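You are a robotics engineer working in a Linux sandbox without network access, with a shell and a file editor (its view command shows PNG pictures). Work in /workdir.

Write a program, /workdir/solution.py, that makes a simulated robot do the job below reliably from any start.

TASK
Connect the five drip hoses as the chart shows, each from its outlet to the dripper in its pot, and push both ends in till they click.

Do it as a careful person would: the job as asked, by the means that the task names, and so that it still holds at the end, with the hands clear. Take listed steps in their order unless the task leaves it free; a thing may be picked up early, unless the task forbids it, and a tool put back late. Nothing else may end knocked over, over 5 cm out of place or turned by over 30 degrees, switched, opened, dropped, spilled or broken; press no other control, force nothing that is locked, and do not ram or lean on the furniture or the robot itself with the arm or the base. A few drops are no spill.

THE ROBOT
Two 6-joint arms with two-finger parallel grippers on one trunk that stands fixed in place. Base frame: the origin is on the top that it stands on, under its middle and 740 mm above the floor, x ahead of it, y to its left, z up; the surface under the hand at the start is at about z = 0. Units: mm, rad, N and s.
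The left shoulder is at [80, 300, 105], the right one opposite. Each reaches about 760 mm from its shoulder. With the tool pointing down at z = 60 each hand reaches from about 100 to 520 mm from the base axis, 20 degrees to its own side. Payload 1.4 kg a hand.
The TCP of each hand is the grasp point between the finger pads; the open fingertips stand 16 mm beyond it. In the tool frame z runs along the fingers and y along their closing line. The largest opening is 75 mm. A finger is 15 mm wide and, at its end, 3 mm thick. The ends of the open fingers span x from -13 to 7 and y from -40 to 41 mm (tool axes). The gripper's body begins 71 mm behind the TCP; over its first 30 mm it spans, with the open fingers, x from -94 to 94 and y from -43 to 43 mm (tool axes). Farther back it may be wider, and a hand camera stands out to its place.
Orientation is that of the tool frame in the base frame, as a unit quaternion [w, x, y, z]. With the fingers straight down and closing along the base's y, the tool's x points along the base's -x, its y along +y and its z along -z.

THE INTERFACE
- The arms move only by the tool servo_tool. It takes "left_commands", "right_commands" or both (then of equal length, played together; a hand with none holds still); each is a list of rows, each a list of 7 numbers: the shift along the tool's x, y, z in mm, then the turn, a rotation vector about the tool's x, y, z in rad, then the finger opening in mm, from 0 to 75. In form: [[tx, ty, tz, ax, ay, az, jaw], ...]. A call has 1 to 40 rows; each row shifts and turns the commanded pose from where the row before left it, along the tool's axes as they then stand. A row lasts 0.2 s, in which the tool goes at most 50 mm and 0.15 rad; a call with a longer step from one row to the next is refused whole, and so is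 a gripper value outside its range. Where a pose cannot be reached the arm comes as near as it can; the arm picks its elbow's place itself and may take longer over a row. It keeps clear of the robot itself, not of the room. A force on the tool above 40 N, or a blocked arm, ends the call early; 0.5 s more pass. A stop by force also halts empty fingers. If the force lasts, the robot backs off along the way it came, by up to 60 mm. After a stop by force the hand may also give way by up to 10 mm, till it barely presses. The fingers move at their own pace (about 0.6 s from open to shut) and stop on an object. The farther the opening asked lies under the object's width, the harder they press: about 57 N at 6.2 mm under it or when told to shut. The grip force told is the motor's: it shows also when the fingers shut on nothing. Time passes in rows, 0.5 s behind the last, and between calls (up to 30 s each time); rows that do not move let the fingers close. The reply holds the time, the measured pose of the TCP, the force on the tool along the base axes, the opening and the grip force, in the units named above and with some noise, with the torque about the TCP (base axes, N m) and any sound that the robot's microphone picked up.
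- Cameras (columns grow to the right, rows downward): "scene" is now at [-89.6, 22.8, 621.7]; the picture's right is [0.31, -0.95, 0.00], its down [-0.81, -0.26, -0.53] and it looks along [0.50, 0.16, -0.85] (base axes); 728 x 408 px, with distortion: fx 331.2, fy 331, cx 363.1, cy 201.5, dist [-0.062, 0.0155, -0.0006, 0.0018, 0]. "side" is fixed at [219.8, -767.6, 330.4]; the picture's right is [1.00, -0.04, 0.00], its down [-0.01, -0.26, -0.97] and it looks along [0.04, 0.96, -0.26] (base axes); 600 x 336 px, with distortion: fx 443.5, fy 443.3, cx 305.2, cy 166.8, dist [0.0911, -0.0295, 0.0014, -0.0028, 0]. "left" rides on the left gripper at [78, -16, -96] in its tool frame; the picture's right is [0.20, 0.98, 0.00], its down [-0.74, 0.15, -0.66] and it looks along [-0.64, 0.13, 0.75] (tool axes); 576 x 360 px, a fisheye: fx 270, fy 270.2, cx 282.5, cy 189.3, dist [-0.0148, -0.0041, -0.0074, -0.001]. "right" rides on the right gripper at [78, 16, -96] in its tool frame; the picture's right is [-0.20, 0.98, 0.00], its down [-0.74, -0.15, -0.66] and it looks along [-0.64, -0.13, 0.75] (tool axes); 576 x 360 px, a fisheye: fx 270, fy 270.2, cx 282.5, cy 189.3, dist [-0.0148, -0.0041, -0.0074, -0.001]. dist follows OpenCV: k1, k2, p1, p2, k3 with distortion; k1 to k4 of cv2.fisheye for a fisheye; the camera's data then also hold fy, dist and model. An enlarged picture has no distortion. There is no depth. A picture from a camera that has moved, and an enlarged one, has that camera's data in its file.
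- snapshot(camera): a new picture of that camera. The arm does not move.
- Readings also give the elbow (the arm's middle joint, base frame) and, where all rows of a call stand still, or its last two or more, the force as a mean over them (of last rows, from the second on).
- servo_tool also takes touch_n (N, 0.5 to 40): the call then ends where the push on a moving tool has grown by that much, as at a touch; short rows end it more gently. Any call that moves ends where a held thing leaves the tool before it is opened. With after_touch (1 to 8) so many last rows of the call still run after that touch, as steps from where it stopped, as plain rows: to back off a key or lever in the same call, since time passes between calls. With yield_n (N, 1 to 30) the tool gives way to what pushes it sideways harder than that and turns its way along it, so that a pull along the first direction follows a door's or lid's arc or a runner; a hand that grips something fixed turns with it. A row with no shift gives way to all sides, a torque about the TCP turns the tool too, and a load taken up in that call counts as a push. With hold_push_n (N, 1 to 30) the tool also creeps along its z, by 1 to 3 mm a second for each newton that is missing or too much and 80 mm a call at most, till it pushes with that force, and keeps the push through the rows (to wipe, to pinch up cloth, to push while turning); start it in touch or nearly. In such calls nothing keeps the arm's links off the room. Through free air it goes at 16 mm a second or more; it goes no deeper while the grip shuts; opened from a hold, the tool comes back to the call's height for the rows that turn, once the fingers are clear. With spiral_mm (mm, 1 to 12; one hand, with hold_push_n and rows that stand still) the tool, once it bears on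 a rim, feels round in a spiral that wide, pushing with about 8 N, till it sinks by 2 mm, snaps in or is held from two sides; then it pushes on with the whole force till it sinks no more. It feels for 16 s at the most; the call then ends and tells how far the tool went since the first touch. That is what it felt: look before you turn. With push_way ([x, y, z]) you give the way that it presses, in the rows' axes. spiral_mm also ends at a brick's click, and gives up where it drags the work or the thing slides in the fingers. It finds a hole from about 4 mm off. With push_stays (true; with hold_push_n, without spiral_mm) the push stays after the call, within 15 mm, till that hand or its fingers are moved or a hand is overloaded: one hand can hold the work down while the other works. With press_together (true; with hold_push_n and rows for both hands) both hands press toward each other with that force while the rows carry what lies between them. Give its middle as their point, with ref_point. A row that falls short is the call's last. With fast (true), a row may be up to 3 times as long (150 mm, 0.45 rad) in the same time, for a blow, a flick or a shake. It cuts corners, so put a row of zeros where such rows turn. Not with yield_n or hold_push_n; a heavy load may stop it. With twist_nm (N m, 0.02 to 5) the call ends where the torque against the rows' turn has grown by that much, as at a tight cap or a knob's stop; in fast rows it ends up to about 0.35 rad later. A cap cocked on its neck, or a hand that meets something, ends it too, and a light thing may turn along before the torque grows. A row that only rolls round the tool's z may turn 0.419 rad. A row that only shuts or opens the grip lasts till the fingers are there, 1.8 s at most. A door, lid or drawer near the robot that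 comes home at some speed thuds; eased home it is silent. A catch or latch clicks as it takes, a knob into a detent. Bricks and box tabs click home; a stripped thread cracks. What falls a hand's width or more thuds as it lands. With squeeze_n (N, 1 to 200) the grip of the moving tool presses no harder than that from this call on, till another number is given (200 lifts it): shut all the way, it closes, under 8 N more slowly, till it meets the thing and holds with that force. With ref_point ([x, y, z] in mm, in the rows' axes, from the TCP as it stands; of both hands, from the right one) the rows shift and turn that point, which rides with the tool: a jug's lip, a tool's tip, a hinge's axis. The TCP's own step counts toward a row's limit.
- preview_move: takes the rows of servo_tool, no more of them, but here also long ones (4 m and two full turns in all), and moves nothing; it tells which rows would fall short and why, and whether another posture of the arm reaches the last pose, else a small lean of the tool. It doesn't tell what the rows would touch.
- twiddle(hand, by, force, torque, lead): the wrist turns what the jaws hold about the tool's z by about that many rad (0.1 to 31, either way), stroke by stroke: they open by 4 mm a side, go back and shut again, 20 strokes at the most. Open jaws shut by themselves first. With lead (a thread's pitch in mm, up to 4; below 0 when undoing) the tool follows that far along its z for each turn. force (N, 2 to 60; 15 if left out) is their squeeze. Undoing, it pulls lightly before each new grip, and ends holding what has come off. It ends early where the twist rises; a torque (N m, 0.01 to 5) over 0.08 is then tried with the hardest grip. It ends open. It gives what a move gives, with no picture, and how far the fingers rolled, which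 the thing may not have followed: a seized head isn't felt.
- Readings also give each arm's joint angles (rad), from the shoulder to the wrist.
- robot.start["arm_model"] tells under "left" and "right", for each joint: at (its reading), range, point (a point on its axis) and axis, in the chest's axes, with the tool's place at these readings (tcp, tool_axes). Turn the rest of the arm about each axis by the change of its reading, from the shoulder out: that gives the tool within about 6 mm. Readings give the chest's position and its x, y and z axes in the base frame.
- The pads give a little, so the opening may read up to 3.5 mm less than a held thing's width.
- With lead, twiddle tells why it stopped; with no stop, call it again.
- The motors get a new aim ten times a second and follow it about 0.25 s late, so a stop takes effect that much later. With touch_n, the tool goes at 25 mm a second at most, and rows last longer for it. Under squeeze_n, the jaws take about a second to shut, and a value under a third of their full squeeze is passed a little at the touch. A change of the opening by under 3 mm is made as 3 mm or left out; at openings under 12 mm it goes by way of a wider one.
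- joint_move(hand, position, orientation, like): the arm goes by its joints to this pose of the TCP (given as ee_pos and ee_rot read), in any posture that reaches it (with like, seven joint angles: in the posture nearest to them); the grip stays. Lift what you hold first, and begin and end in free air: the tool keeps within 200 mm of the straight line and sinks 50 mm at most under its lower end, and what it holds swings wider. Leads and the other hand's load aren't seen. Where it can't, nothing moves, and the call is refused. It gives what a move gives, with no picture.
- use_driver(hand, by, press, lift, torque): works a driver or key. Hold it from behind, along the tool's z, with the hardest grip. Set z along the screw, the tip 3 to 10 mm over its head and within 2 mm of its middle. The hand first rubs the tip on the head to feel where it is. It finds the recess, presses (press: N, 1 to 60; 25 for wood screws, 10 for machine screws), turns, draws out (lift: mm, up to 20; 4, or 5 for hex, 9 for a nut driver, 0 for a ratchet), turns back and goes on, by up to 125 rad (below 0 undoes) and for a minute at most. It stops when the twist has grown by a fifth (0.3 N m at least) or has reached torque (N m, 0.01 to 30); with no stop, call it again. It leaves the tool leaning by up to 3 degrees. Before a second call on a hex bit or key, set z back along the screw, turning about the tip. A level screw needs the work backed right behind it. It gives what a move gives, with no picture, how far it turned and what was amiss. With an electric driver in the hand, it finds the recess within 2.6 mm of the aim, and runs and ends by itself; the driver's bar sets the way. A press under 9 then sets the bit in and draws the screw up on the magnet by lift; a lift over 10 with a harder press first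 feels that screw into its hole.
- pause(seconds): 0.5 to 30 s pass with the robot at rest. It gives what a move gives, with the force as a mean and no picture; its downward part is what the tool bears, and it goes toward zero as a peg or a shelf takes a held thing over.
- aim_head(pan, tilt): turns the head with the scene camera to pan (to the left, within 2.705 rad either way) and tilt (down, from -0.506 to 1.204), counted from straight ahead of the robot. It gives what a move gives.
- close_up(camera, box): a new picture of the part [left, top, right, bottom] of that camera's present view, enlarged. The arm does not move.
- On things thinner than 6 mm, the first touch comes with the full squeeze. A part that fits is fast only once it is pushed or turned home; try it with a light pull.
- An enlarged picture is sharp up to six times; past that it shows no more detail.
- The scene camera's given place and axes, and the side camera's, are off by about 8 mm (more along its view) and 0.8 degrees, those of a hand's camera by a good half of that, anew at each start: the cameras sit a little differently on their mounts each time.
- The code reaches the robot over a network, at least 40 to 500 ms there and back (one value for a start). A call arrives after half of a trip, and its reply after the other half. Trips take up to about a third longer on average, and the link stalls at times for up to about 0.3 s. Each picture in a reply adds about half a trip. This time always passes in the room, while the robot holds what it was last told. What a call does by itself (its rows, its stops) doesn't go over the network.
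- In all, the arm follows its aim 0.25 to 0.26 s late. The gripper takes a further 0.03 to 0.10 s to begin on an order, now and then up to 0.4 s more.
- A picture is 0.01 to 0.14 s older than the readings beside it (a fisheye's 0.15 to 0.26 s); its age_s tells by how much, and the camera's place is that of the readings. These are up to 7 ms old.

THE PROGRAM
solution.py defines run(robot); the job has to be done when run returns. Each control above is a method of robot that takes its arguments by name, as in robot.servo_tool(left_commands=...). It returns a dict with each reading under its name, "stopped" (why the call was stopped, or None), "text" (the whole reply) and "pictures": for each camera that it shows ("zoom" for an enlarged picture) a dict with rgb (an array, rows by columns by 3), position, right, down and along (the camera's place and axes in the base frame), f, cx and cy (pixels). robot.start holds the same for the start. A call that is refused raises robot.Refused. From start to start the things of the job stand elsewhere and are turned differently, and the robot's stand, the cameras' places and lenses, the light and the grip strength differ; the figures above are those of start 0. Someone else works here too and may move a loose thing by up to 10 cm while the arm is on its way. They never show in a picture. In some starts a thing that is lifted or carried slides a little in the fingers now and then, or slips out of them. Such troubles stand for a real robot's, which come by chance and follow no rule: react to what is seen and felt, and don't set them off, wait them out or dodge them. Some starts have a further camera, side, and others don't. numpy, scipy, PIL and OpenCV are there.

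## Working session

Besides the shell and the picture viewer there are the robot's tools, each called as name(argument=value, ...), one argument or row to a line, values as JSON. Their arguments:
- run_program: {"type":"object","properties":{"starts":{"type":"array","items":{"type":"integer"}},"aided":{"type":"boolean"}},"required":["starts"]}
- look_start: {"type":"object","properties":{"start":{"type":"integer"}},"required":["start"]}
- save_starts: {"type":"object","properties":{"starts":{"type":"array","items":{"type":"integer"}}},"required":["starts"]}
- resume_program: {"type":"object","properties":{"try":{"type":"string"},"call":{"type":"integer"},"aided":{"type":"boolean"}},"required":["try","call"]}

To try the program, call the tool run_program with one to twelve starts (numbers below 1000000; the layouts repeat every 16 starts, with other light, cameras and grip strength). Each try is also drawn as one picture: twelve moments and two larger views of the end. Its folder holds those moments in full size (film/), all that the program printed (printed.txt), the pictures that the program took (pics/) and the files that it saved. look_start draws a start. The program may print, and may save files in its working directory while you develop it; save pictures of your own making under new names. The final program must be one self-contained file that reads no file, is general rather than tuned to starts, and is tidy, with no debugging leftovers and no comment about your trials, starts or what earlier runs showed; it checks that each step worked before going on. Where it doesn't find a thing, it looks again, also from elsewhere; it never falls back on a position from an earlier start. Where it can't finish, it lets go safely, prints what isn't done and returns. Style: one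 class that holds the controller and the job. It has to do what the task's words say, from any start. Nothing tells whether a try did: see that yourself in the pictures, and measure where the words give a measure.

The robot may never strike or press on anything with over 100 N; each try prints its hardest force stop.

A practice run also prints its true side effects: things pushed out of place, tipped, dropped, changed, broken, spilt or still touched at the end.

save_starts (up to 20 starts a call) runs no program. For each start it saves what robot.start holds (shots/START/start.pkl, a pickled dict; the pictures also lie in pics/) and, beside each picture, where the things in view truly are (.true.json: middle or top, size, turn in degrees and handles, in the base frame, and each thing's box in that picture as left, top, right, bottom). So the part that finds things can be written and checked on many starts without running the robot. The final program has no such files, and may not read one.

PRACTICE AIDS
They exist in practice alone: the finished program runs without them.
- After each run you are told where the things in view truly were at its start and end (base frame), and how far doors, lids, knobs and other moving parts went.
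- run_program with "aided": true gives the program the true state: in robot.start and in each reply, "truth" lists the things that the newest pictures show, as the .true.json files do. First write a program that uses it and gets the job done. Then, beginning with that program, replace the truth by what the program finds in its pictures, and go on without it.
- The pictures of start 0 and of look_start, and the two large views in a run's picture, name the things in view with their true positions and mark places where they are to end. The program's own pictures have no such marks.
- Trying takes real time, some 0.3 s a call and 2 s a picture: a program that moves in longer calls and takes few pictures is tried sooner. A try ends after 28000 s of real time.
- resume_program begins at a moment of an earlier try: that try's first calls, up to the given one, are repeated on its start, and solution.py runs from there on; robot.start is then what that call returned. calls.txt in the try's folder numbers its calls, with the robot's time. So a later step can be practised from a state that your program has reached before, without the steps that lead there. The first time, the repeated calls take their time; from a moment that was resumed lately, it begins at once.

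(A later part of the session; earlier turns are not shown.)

```bash
cd /workdir && ls && wc -l src/*.py && cat dev/mk.sh && cat src/1_core.py
```

```text
__pycache__
dev
pics
runs
shots
solution.py
src
src_031
src_042
start0
tmp
  142 src/1_core.py
  240 src/2_vision.py
  147 src/3_hoses.py
   79 src/4_outlines.py
  472 src/5_motion.py
  493 src/6_job.py
 1573 total
#!/bin/bash
cd /workdir; if [ $# -gt 0 ]; then cat src/*.py dev/dbg.py "$@" > solution.py; else cat src/*.py | grep -v '#D$' > solution.py; fi; python3 -m py_compile solution.py
"""Connects five drip hoses, each from its outlet on the manifold to the dripper in its pot.

The chart is read with the head camera, and the arms and cameras are calibrated on the manifold's
digits and the chart's icons.  Each hose end is then picked up with a leaning hand, set upright
into its socket under the hand camera, gripped again from above and pushed till it clicks.
Lengths are in mm and angles in rad; places are in the base frame unless a name says otherwise.
"""
import itertools
from types import SimpleNamespace as Bag

import cv2
import numpy as np
from scipy.optimize import least_squares
from scipy.spatial.transform import Rotation

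UP = np.array([0.0, 0.0, 1.0])
FLAT = np.array([1.0, 1.0, 0.0])
DEG = np.pi / 180
CUBE = np.array(list(itertools.product((-1.0, 1.0), repeat=3)))

# The arms.
JOINTS = [0, 1, 3, 4, 5, 6]                              # the readings that belong to real joints
SHOULDER, UPPER_ARM, FOREARM, WRIST = (20.0, 41.0), 264.0, (245.0, 60.0), 74.0
WRIST_IN_TOOL = np.array([-44.0, 0.0, -166.3])
STIFFNESS = np.array([80.0, 80.0, 80.0, 10.0, 10.0, 10.0]) * 1000       # N mm per rad
FINGER_TIP = np.array([6.0, 1.5, 15.0])                  # the end as the camera sees it, when shut
FRICTION = np.array([5.0, 9.0, 9.0, 10.0, 8.0, 7.0]) / 1000             # a joint's lag in rad


def unit(v):
    v = np.asarray(v, float)
    return v / (np.linalg.norm(v, axis=-1, keepdims=True) + 1e-12)


def length(v):
    return np.linalg.norm(v, axis=-1)


def level(azimuth):
    """The horizontal direction of an azimuth."""
    return np.stack([np.cos(azimuth), np.sin(azimuth), np.zeros_like(azimuth, float)], -1)


def azimuth_of(v):
    return np.arctan2(v[1], v[0])


def turn(vector):
    return cv2.Rodrigues(np.asarray(vector, float))[0]


def turn_vector(matrix):
    return Rotation.from_matrix(matrix).as_rotvec()


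def axes_from(z, x):
    """The right-handed axes with this z, and with x as near to the given one as can be."""
    z = unit(z)
    x = unit(x - z * (x @ z))
    return np.column_stack([x, np.cross(z, x), z])


def holding(pin, front, angle):
    """The tool's axes when a pin points along `pin`, at `angle` to the fingers.

    The hand and its camera lie toward `front`, which is square to the pin.
    """
    return axes_from(np.cos(angle) * pin - np.sin(angle) * front,
                     np.sin(angle) * pin + np.cos(angle) * front)


def picking(azimuth, angle):
    """The tool's axes over a lying connector whose pin points to `azimuth`."""
    return holding(level(azimuth), UP, angle)


def plugging(heading, angle):
    """The tool's axes at an upright connector that the hand comes to along `heading`."""
    return holding(-UP, -level(heading), angle)


def forward(arm, q):
    """The tool's place and axes, and a point on and the direction of each joint's axis."""
    steps = [(0, 0, 0), (SHOULDER[0], 0, SHOULDER[1]), (0, 0, UPPER_ARM),
             (FOREARM[0], 0, FOREARM[1]), (0, 0, -WRIST), (0, 0, 0)]
    own = np.array([(0, 0, -arm.side), (0, 1, 0), (0, 1, 0), (0, 1, 0),
                    (arm.side, 0, 0), (0, 0, arm.side)], float)
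    angles = q - np.array([0, 0, 1, 1, 1, 0]) * np.pi / 2
    place, axes, points, directions = arm.base, np.eye(3), [], []
    for step, axis, angle in zip(steps, own, angles):
        place = place + axes @ step
        points.append(place)
        directions.append(axes @ axis)
        axes = axes @ turn(axis * angle)
    axes = axes * [-1, 1, -1]
    return place - axes @ WRIST_IN_TOOL, axes, np.array(points), np.array(directions)


def inverse(arm, place, axes):
    """The joint angles for a pose of the tool; not finite where it is out of reach."""
    wrist = place + axes @ WRIST_IN_TOOL - arm.base
    swing = azimuth_of(wrist)
    m = turn(-swing * UP) @ (axes * [-1, 1, -1])
    pitch, yaw = np.arctan2(m[0, 2], m[2, 2]), -np.arcsin(np.clip(m[1, 2], -1, 1))
    out = np.hypot(*wrist[:2]) - SHOULDER[0] + WRIST * np.sin(pitch)
    up = wrist[2] - SHOULDER[1] + WRIST * np.cos(pitch)
    forearm = np.hypot(*FOREARM)
    cosine = (out ** 2 + up ** 2 - UPPER_ARM ** 2 - forearm ** 2) / (2 * UPPER_ARM * forearm)
    if abs(cosine) > 1:
        return np.full(6, np.nan)
    bend = np.arccos(cosine)
    lift = np.arctan2(out, up) - np.arctan2(forearm * np.sin(bend), UPPER_ARM + forearm * cosine)
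    elbow = bend - np.arctan2(*FOREARM) + np.pi / 2
    return np.array([-arm.side * swing, lift, elbow, pitch - lift - elbow + np.pi,
                     arm.side * yaw + np.pi / 2, arm.side * np.arctan2(m[1, 0], m[1, 1])])


def joint_room(arm, q):
    """How far the joint nearest to its limit is from it; -1 for a pose out of reach."""
    if not np.isfinite(q).all():
        return -1.0
    return min((q - arm.limits[:, 0]).min(), (arm.limits[:, 1] - q).min())


def joint_load(arm, q, force, at):
    """The joints' torques for a force at a point that is given in the tool's axes."""
    place, axes, points, directions = forward(arm, q)
    return np.cross(directions, place + axes @ at - points) @ force


def joint_error(arm, q):
    """By how much the joints truly stand off their readings: a bias, and a sag under the hand."""
    moment = joint_load(arm, q, -UP, np.array([-30.0, 0.0, -100.0])) / 100
    return arm.bias + arm.sag * moment


def truly(arm, q):
    """What `forward` gives, for where the arm truly is at these readings."""
    place, axes, points, directions = forward(arm, q + joint_error(arm, q))
    return place + arm.shift, axes, points + arm.shift, directions
```

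```bash
cd /workdir && cat src/5_motion.py
```

```text
# Poses over the table that show the digits and icons: back from and beside the middle outlet,
# height, and the hand's heading and angle in degrees.
CALIBRATION_POSES = [(60, 230, 160, 0, 20), (120, 90, 110, 20, 50), (60, -70, 110, 10, 50),
                     (160, -70, 130, -50, 20), (180, -10, 170, -50, 60), (130, 50, 150, -70, 50),
                     (120, 100, 130, -140, -10)]
# Poses from which a hand camera searches its side of the table: x, y and the heading in degrees.
SEARCH_POSES = [(250, 360, 10), (240, 370, -80), (220, 170, -30), (260, 150, -140)]
# The pushes that are tried in turn: the force, and the lean backward and sideways in degrees.
PUSHES = [(16, 1, 0), (28, 2, 0), (30, 4.5, 0), (30, 7, 0), (32, 3, 0), (32, 0, 0), (32, -2.5, 0),
          (32, 0, 3), (32, 3.5, 3), (32, 7, 3), (32, 9.5, 0), (32, 6, -3), (32, 2.5, -3), (32, -1, -3),
          (37, -2, 0), (37, 1.5, 0), (37, 4, 0), (37, 7, 0)]
PARKED = np.array([-0.35, -0.55, 1.25, 1.35, np.pi / 2, 0.0])     # upright, out of the head's view
SQUARE, LEAN, STEEP = 90 * DEG, 62 * DEG, 28 * DEG    # fingers to pin: to move, set in and push it
GRASP = np.array([0.5, 0.0, 13.5])        # a held connector's middle, in the tool's axes
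JAW, WIDE_JAW = 24.0, 44.0                # the openings to go round a connector, and to look past it
HOVER = 42.0                              # how high over a thing the hand takes its last look
TETHER = 310.0                            # how far from its plugged end a hose's free end may be laid
SIDE_ROOM = 500.0                                                 # the arms stay within this y


def arm_shape(arm, q, jaw):
    """Balls (x, y, z, radius) that stand for the fingers, gripper, camera, wrist and forearm."""
    place, axes, joints, directions = truly(arm, q)
    finger = [(7, 3, 16), (-7, 3, 16), (7, 7, -5), (-23, 7, 0), (-39, 11, -15), (-54, 14, -25),
              (-68, 17, -34), (-84, 19, -39), (-100, 20, -44), (7, 15, -35), (7, 22, -62)]
    hand = [(x, side * (jaw / 2 + y), z, 0) for x, y, z in finger for side in (-1, 1)]
    hand += [(x, y, -75, 0) for x in (-94, -44, 7) for y in (-43, 0, 43)]
    hand = np.array(hand + [(*arm.eye + (7, 0, -12), 18), (40, 0, -120, 8), (-44, 0, -110, 32)], float)
    hand[:, :3] = place + hand[:, :3] @ axes.T
    wrist = [joints[4] + directions[4] * arm.side * out for out in (0, 45, 90)]
    forearm = np.linspace(joints[3], joints[2], 4)
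    return np.vstack([hand, np.column_stack([[*wrist, *forearm], np.full(7, 33.0)])])


def new_socket(name, height, pot=None):
    """An outlet or dripper: `taken` while a connector stands in it, `plugged` once that has clicked."""
    return Bag(name=name, height=height, pot=pot, place=None, taken=False, plugged=False, failed=[])


def unplugged(hose):
    return [socket for socket in hose.sockets if not socket.plugged]


def missed(hose, thing, angle):
    """Whether taking the hose at this place, at this angle, has gone wrong before."""
    return any(length(thing.middle - place) < 15 and angle == tried for place, tried in hose.misses)


class DripHoseJob:
    """The controller of both arms, and the job.  A step that fails raises RuntimeError."""

    def __init__(self, robot):
        self.robot = robot
        self.reply = robot.start
        self.head = Bag(name="scene", mount=np.zeros(6))
        self.arms = [self.new_arm("left", 1), self.new_arm("right", -1)]
        self.clicks = 0
        self.white = None
        self.manifold = None
        self.chart_x = None
        self.pots = {}
        self.outlets = [new_socket(f"outlet {number}", OUTLET_HEIGHT) for number in range(1, 6)]
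        self.hoses = []
        self.grid = self.maps = None

    def new_arm(self, name, side):
        start = self.robot.start
        model = start["arm_model"][name]
        arm = Bag(name=name, side=side, base=np.add(model["point"][0], start["chest position"]),
                  limits=np.array(model["range"])[JOINTS], jaw=75.0, parked=False, held=None, way_out=[],
                  shift=np.zeros(3), bias=np.zeros(6), sag=np.zeros(6), mount=np.zeros(6))
        arm.command, arm.view = self.joints(arm), view_of(start["pictures"][name])
        place, axes = self.pose(arm)
        arm.eye, arm.gaze = (arm.view.place - place) @ axes, axes.T @ arm.view.axes
        return arm

    def sockets(self):
        return [socket for hose in self.hoses for socket in hose.sockets]

    # ------------------------------------------------------------------ moving

    def joints(self, arm):
        """The joint angles as the motors read them."""
        axes = Rotation.from_quat(np.roll(self.reply[arm.name + "_ee_rot"], -1)).as_matrix()
        q = inverse(arm, np.array(self.reply[arm.name + "_ee_pos"]), axes)
        return q if np.isfinite(q).all() else np.array(self.reply[arm.name + "_joint angles"])[JOINTS]

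    def opening(self, arm):
        return self.reply[arm.name + "_grip_width"]

    def pose(self, arm, q=None):
        """The tool's true place and axes, now or at these readings."""
        return truly(arm, self.joints(arm) if q is None else q)[:2]

    @staticmethod
    def solve(arm, point, axes, at=np.zeros(3)):
        """The readings at which the tool's point `at` is truly at `point`, with these axes."""
        q = inverse(arm, point - axes @ at - arm.shift, axes)
        return q - joint_error(arm, q) if np.isfinite(q).all() else q

    def command(self, arm, path, jaw=None, pace=1.0, rest=0, may_stop=False):
        """Leads the joints' command through the angles of `path`."""
        if min(joint_room(arm, q) for q in path) < -0.02:
            raise RuntimeError("a pose is out of reach")
        arm.jaw, arm.parked = float(arm.jaw if jaw is None else jaw), False
        rows = []
        for goal in path:
            fine = [forward(arm, q)[:2] for q in np.linspace(arm.command, goal, 5)]
            count = 4 * max(max(length(b - a) / 40, length(turn_vector(p.T @ q)) / 0.125)
                            for (a, p), (b, q) in zip(fine, fine[1:]))
            poses = [forward(arm, q)[:2] for q in np.linspace(arm.command, goal, int(count / pace) + 2)]
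            rows += [[*(p.T @ (b - a)).tolist(), *turn_vector(p.T @ q).tolist(), arm.jaw]
                     for (a, p), (b, q) in zip(poses, poses[1:])]
            arm.command = goal
        rows += [[0.0] * 6 + [arm.jaw]] * rest
        for first in range(0, len(rows), 40):
            self.reply = self.robot.servo_tool(**{arm.name + "_commands": rows[first:first + 40]})
            heard = str(self.reply.get("heard"))
            self.clicks += "snap" in heard or "click" in heard
            if self.reply["stopped"]:
                arm.command = self.joints(arm)
                if may_stop:
                    return
                raise RuntimeError(f"the {arm.name} arm stopped: {self.reply['stopped']}")

    def follow(self, arm, path, **how):
        """Moves the joints through `path`, leading each by what its friction makes it lag."""
        before = [self.joints(arm), *path[:-1]]
        self.command(arm, [q + FRICTION * np.tanh((q - last) / 0.005)
                           for q, last in zip(path, before)], **how)

    def glide(self, arm, point, axes=None, at=np.zeros(3), **how):
        """Takes the tool's point `at` straight to `point`, turning evenly to `axes`."""
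        place, now = self.pose(arm)
        start = place + now @ at
        twist = np.zeros(3) if axes is None else turn_vector(axes @ now.T)
        count = int(max(length(point - start) / 25, length(twist) / 0.08)) + 1
        self.follow(arm, [self.solve(arm, start + (point - start) * t, turn(twist * t) @ now, at)
                          for t in np.arange(1, count + 1) / count], **how)

    def travel(self, arm, goal, **how):
        """Goes by the joints to `goal`, with the shoulder raised as far as the way needs."""
        start = self.joints(arm)
        if joint_room(arm, goal) < 0:
            raise RuntimeError("a pose is out of reach")

        def room(q):
            return self.room(arm, q, arm.jaw, wide=True)

        needed = min(25.0, room(start) - 3, room(goal) - 3)
        ways = []
        for lift in (0.0, 0.1, 0.2, 0.3, 0.45, 0.6):
            raised = np.array([0, lift, 0, 0, 0, 0])
            ways.append((min(room(q - raised) for q in np.linspace(start, goal, 14)), lift))
            if ways[-1][0] >= needed:
                break
        raised = np.array([0, max(ways)[1], 0, 0, 0, 0])
        self.follow(arm, [start - raised, goal - raised, goal] if raised.any() else [goal], **how)
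        self.strays.append(round(length(self.pose(arm)[0] - self.pose(arm, goal)[0]), 1))  #D
        if length(self.pose(arm)[0] - self.pose(arm, goal)[0]) > 12:
            self.say('NOTE stray', self.joints(arm) - goal, self.strays[-1])  #D
            self.tie(arm, goal)

    def tie(self, arm, q):
        """Sets the command outright to q, close by: the rows only ever shift it, so it may stray."""
        place, axes = forward(arm, q)[:2]
        self.reply = self.robot.joint_move(
            hand=arm.name, position=place.tolist(), like=np.insert(q, 2, 0).tolist(),
            orientation=np.roll(Rotation.from_matrix(axes).as_quat(), 1).tolist())
        arm.command = q

    def landing(self, arm, q, at, z):
        """Where the tool's point `at` gets to height z by the shoulder alone, and the readings there."""
        q = q.copy()
        for _ in range(3):
            place, axes, joints, directions = truly(arm, q)
            point = place + axes @ at
            q[1] += (z - point[2]) / np.cross(directions[1], point - joints[1])[2]
        return point, q

    def trim(self, arm, at, goal, within=0.6):
        """Turns the wrist till the shoulder alone would land the tool's point `at` on `goal`.

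        The big joints stick and slip by several millimetres, so they rest in the meantime.
        """
        for _ in range(6):
            q = self.joints(arm)
            point, landed = self.landing(arm, q, at, goal[2])
            miss = (goal - point)[:2]
            if length(miss) < within:
                return
            effects = []
            for nudge in np.eye(6)[3:] * 0.01:
                moved, other = self.landing(arm, q + nudge, at, goal[2])
                effects.append([*(moved - point)[:2] * 100, (other - landed)[1] * 3000])
            terms = np.vstack([np.transpose(effects), np.diag([10.0, 10.0, 12.0])])
            change = np.r_[0, 0, 0, np.linalg.lstsq(terms, np.r_[miss, np.zeros(4)], rcond=None)[0]]
            way = np.sign(change) * (abs(change) > 0.0012)
            lead = way * np.maximum(way * (arm.command - q), 0.8 * FRICTION)
            self.command(arm, [np.where(way != 0, q + lead + 0.8 * change, arm.command)])

    def lower(self, arm, at, z):
        """Lets the tool's point `at` down to height z by the shoulder alone."""
        q = self.joints(arm)
        self.command(arm, [q])
        self.command(arm, [self.landing(arm, q, at, z)[1] + FRICTION * np.eye(6)[1]], pace=0.15)

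    def press(self, arm, q, at, forces):
        """Applies these forces in turn with the tool's point `at`, which rests at the readings q."""
        path = [q + joint_load(arm, q, force, at) / STIFFNESS for force in forces]
        self.command(arm, path, pace=0.6, may_stop=True)

    def relax(self, arm):
        """Takes all push off the joints."""
        self.command(arm, [self.joints(arm)], pace=0.6)

    def grip(self, arm, jaw):
        """Opens or shuts the fingers where they are, and gives their opening."""
        self.command(arm, [arm.command], jaw=jaw, rest=2 if jaw else 4)
        return self.opening(arm)

    def back_off(self, arm):
        """Takes the hand out of the work along its way out, as far as the joints allow."""
        place, axes = self.pose(arm)
        corners, arm.way_out = [np.zeros(3), *arm.way_out], []
        path = [self.solve(arm, place + shift, axes) for first, last in zip(corners, corners[1:])
                for shift in np.linspace(first, last, 4)[1:]]
        path = list(itertools.takewhile(lambda q: joint_room(arm, q) > 0, path))
        if path:
            self.follow(arm, path, pace=0.6)

    def park(self, arm):
        """Swings the arm out of the head's view."""
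        if not arm.parked:
            self.travel(arm, PARKED)
            self.tie(arm, PARKED)
            arm.parked = True

    def room(self, arm, q, jaw, wide=False, tips=True, without=None):
        """How far the arm is from the things and from the robot itself; -1 if it can't get there."""
        if joint_room(arm, q) < (0 if wide else 0.05):
            return -1.0
        balls = arm_shape(arm, q, jaw)[0 if tips else 8:]
        shoulder, elbow = truly(arm, q)[2][1:3]
        own = [(*point, 42) for point in np.linspace(shoulder, elbow, 8)]
        own += [(*other.base[:2], z, 62) for other in self.arms for z in (40, 100)]
        own += [(-0.15 * z, 0, z, 50) for z in range(0, 500, 40)]
        own, hand = np.array(own), balls[:-4, None]
        apart = length(hand[..., :3] - own[:, :3]) - hand[..., 3] - own[:, 3]
        return min(self.clearance(balls, wide, without), apart.min())

    def clearance(self, balls, wide, without):
        """How far these balls are from the table and what stands on it, `without` one socket's hose.

        With `wide`, the room that plants and plugged hoses take up counts too.
        """
        points, z = balls[:, :3], balls[:, 2]
        gaps = [z, SIDE_ROOM + 25 - abs(points[:, 1])]
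        if self.manifold:
            along, back, _ = ((points - self.manifold.place) @ self.manifold.axes).T
            slope = 0.6 * (z - DIGIT_Z) - 0.8 * (back + DIGIT_AHEAD)
            gaps.append(np.max([abs(along - 10) - 150, abs(back + 8) - 26, z - OUTLET_Z, slope], 0))
        if self.chart_x:
            gaps.append(self.chart_x - points[:, 0])
        for pot in self.pots.values():
            away = length((points - pot.middle) * FLAT)
            gaps.append(np.maximum(away - POT_RADIUS, z - (PLANT_Z if wide else RIM_Z)))
            gaps.append(np.maximum(away - 25, z - DRIPPER_Z))
        radius, height = (55, 75) if wide else (7, 30)
        for socket in self.sockets():
            if socket.taken and socket is not without:
                away = length((points - socket.place) * FLAT)
                gaps.append(np.maximum(away - radius, z - socket.place[2] - height))
        return np.min(gaps - balls[:, 3])

    def bodies(self):
        """The corners of the manifold, of each pot with its plant, and of each standing connector."""
        box = [(along, back, z) for along in (-140, 140) for back, z in
               ((-34, 0), (-32, 4), (-8, OUTLET_Z), (17, OUTLET_Z), (17, 0))]
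        inlet = (148, 3, 20) + (13, 9, 9) * CUBE
        ring = level(np.arange(12) * np.pi / 6)
        pot = np.vstack([ring * 36, ring * (POT_RADIUS + 2) + RIM_Z * UP, ring * 30 + PLANT_Z * UP])
        return [*(self.manifold.place + part @ self.manifold.axes.T for part in (box, inlet)),
                *(pot + other.middle * FLAT for other in self.pots.values()),
                *(socket.place + 15 * UP + (10, 10, 25) * CUBE for socket in self.sockets() if socket.taken)]

    # ------------------------------------------------------------------ looking

    def take(self, camera, box=None):
        """A picture, or a close-up of a box in it, and the arm's readings for it."""
        q = None if camera is self.head else self.joints(camera)
        if box:
            return view_of(self.robot.close_up(camera=camera.name, box=box)["pictures"]["zoom"]), q
        camera.view = view_of(self.robot.snapshot(camera=camera.name)["pictures"][camera.name])
        return camera.view, q

    def box_round(self, camera, points):
        """The box of the camera's picture that holds all these points."""
        q = None if camera is self.head else self.joints(camera)
        pixels = project(self.corrected(camera, camera.view, q), points)
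        size = np.array(camera.view.rgb.shape[1::-1])
        span = np.clip(np.ptp(pixels, axis=0), 40, size)
        corner = np.clip((pixels.min(0) + pixels.max(0) - span) / 2, 0, size - span)
        return [int(n) for n in (*corner, *corner + span)]

    def corrected(self, camera, view, q):
        """The view from where the camera truly is."""
        place, axes = view.place, view.axes
        if q is not None:
            tool, frame = self.pose(camera, q)
            place, axes = tool + frame @ camera.eye, frame @ camera.gaze
        return placed(view, place + axes @ camera.mount[:3], axes @ turn(camera.mount[3:]))

    def look(self, camera, points=None):
        """A picture from where the camera truly is; with `points`, a close-up of them."""
        box = None if points is None else self.box_round(camera, points)
        return self.corrected(camera, *self.take(camera, box))

    def aim_head(self, pan=0.0, tilt=0.88):
        self.reply = self.robot.aim_head(pan=pan, tilt=tilt)
        return self.take(self.head)[0]

    # ------------------------------------------------------------------ getting to know the scene

    def survey(self):
        """Reads the chart, calibrates arms and cameras, and finds the sockets."""
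        for arm in self.arms:
            self.command(arm, [arm.command - [0, 0.3, 0, 0, 0, 0]], pace=0.6)
            self.park(arm)
        for pan, tilt in ((0.0, 0.88), (0.0, 0.7), (0.2, 0.8), (-0.2, 0.8)):
            whole = self.aim_head(pan, tilt)
            corners = [(x, y, DIGIT_Z) for x in (290, 490) for y in (-250, 250)]
            front = self.take(self.head, self.box_round(self.head, corners))[0]
            digits = digit_row(front)
            if digits is None:
                continue
            corners = digits[2] + [(x, y, z) for x, z in ((180, 90), (280, 320)) for y in (-240, 170)]
            back = self.take(self.head, self.box_round(self.head, corners))[0]
            chart = read_chart(back)
            if chart:
                break
        else:
            raise RuntimeError("the manifold or the chart was not found")
        self.white = white_of(whole.rgb)
        self.place_manifold(digits)
        self.calibrate(digits, front, back)
        self.aim_head()
        self.find_pots(list(POT_HUES))
        for outlet, (colour, pot) in zip(self.outlets, chart):
            self.hoses.append(Bag(colour=colour, sockets=[outlet, self.pots[pot].dripper],
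                                  ends=[], snag=self.manifold.place, misses=[], setbacks=0, draws=0))

    def place_manifold(self, digits):
        """Places the manifold and its outlets by its five digits."""
        along = unit((digits[4] - digits[0]) * FLAT)
        back = np.cross(UP, along)
        self.manifold = Bag(place=digits.mean(0) * FLAT + DIGIT_AHEAD * back,
                            axes=np.column_stack([along, back, UP]))
        for i, outlet in enumerate(self.outlets):
            outlet.place = self.manifold.place + PITCH * (i - 2) * along + OUTLET_Z * UP

    def find_manifold(self):
        """Looks with the head whether the manifold has been moved, as far as its digits show."""
        digits = digit_row(self.look(self.head, self.manifold.place + (110, 220, 0) * CUBE))
        self.say('digits', digits is not None and digits.mean(0) * FLAT + DIGIT_AHEAD * self.manifold.axes[:, 1] - self.manifold.place)  #D
        if digits is not None:
            expected = self.manifold.place + [(PITCH * i, -DIGIT_AHEAD, DIGIT_Z) for i in (-2, 2)] @ self.manifold.axes.T
            if length(digits[[0, 4]] - expected).max() > 9:
                self.place_manifold(digits)

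    def find_pots(self, names):
        """Looks with the head for these pots, first where they last stood, and for their drippers."""
        row = self.manifold.place + (50, 0, RIM_Z)
        views = []
        for name in names:
            seen, near = 0, []
            if name in self.pots:
                near = [self.look(self.head, self.pots[name].middle + (110, 130, 0) * CUBE)]
                rim, seen = find_pot(near, self.white, name, self.pots[name].middle, 110)
            if seen < 0.45:
                near = views = views or [self.look(self.head, row + (0, y, 0) + (130, 190, 0) * CUBE)
                                         for y in (-270, 0, 270)]
                rim, seen = find_pot(views, self.white, name, row, (230, 500))
            if seen < 0.25:
                raise RuntimeError(f"the {name} pot was not found")
            guess = rim * FLAT + DRIPPER_Z * UP
            ring, score = max((find_ring(view, guess, 24) for view in near), key=lambda found: found[1])
            pot = self.pots.setdefault(name, Bag(dripper=new_socket(f"the {name} pot", DRIPPER_HEIGHT, name)))
            pot.middle, pot.dripper.place = rim, ring if score > 0.5 else guess

    def calibrate(self, digits, *head_views):
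        """Shows the digits and icons to each hand camera from several poses, and its fingertips."""
        shots = [(self.head, view, None) for view in head_views]
        fingers = []
        for arm in self.arms:
            fingers.append(self.sight_fingers(arm))
            for back, aside, height, heading, angle in CALIBRATION_POSES:
                q = inverse(arm, self.manifold.place + (-back, arm.side * aside, height),
                            plugging(arm.side * heading * DEG, angle * DEG))
                if joint_room(arm, q) > 0.05:
                    self.travel(arm, q, jaw=0, rest=1)
                    shots.append((arm, *self.take(arm)))
            self.park(arm)
        self.adjust(digits, shots, fingers)

    def sight_fingers(self, arm):
        """The tips of the open fingers in a close-up, cleared of what lies behind them."""
        box, pictures = None, []
        for heading in arm.side * DEG * np.array([15.0, -40.0, -70.0]):
            place = arm.base * FLAT + 200 * level(heading) + 110 * UP
            self.travel(arm, inverse(arm, place, plugging(heading, 5 * DEG)), jaw=75, rest=1)
            tip = FINGER_TIP + (0, self.opening(arm) / 2, 0)
            tips = np.array([tip, tip * (1, -1, 1)])
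            place, axes = self.pose(arm)
            box = box or self.box_round(arm, place + (tips * (1, 1.7, 1)) @ axes.T)
            view, q = self.take(arm, box)
            pictures.append(view.rgb)
        view.rgb = np.max(pictures, 0)
        expected, behind = (project(self.corrected(arm, view, q), place + (tips - back) @ axes.T)
                            for back in (0, (6, 0, 32)))
        found = finger_tips(view, expected, behind)
        if found is None or length(found - expected).max() > 0.25 * view.focal[0]:
            raise RuntimeError(f"the {arm.name} camera does not show the fingertips")
        return arm, view, q, tips, found

    def adjust(self, digits, shots, fingers):
        """Fits the joints' errors, the cameras' mounts and the landmarks to all the pictures."""
        spots = [(digit_spots(view), icon_spots(view)) for _, view, _ in shots]
        icons = spots[1][1]
        names = sorted(icons, key=lambda name: -icons[name][1])
        marks = Bag(row=np.array([*digits.mean(0)[:2], azimuth_of(digits[4] - digits[0])]), slip=np.zeros((5, 3)),
                    icons=np.array([on_level(shots[1][1], icons[name], 135 + 40 * i)
                                    for i, name in enumerate(names)]))
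        unknowns = [(marks, "row", (20, 20, 0.05)), (marks, "slip", (0.7, 0.3, 0.3)), (marks, "icons", 40),
                    (self.head, "mount", (7, 7, 16, 0.012, 0.012, 0.012))]
        for arm in self.arms:
            unknowns += [(arm, "shift", (7, 4, 4)), (arm, "bias", np.repeat((0.014, 0.04), 3)),
                         (arm, "sag", (0, 0.002, 0.002, 0.005, 0.005, 0)),
                         (arm, "mount", (4, 4, 9, 0.008, 0.008, 0.008))]
        first = [getattr(owner, name).copy() for owner, name, _ in unknowns]
        cuts = np.cumsum([value.size for value in first])

        def landmarks(x):
            for (owner, name, spread), value, part in zip(unknowns, first, np.split(x, cuts)):
                setattr(owner, name, value + part.reshape(value.shape) * spread)
            row = (*marks.row[:2], DIGIT_Z) + np.outer(np.arange(-2, 3) * DIGIT_PITCH, level(marks.row[2]))
            return np.vstack([row + marks.slip[:, [1, 0, 2]], marks.icons])

        def misfit(x):
            points = landmarks(x)
            errors = [project(self.corrected(*shot), points[[i for i, _ in seen]]) - [pixel for _, pixel in seen]
                      for shot, seen in zip(shots, pairs) if seen]
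            for arm, view, q, tips, found in fingers:
                place, axes = self.pose(arm, q)
                errors.append((project(self.corrected(arm, view, q), place + tips @ axes.T) - found) / 2)
            errors = np.concatenate(errors).ravel()
            return np.concatenate([x, errors * (1 + (errors / soft) ** 2) ** -0.3 / 0.6])

        x = np.zeros(cuts[-1])
        for gate, soft in ((None, 8.0), (9.0, 2.0), (4.0, 1.0)):
            row = landmarks(x)[:5]
            pairs = [match_digits(project(self.corrected(*shot), row), found, gate)
                     + [(5 + names.index(name), pixel) for name, pixel in named.items()]
                     for shot, (found, named) in zip(shots, spots)]
            x = least_squares(misfit, x, max_nfev=8, diff_step=None).x
        points = landmarks(x)
        for arm in self.arms:
            if sum(i < 5 for shot, seen in zip(shots, pairs) if shot[0] is arm for i, _ in seen) < 12:
                raise RuntimeError(f"the {arm.name} arm could not be calibrated")
        self.place_manifold(points[:5])
        self.chart_x = points[5:, 0].min() - 15
```

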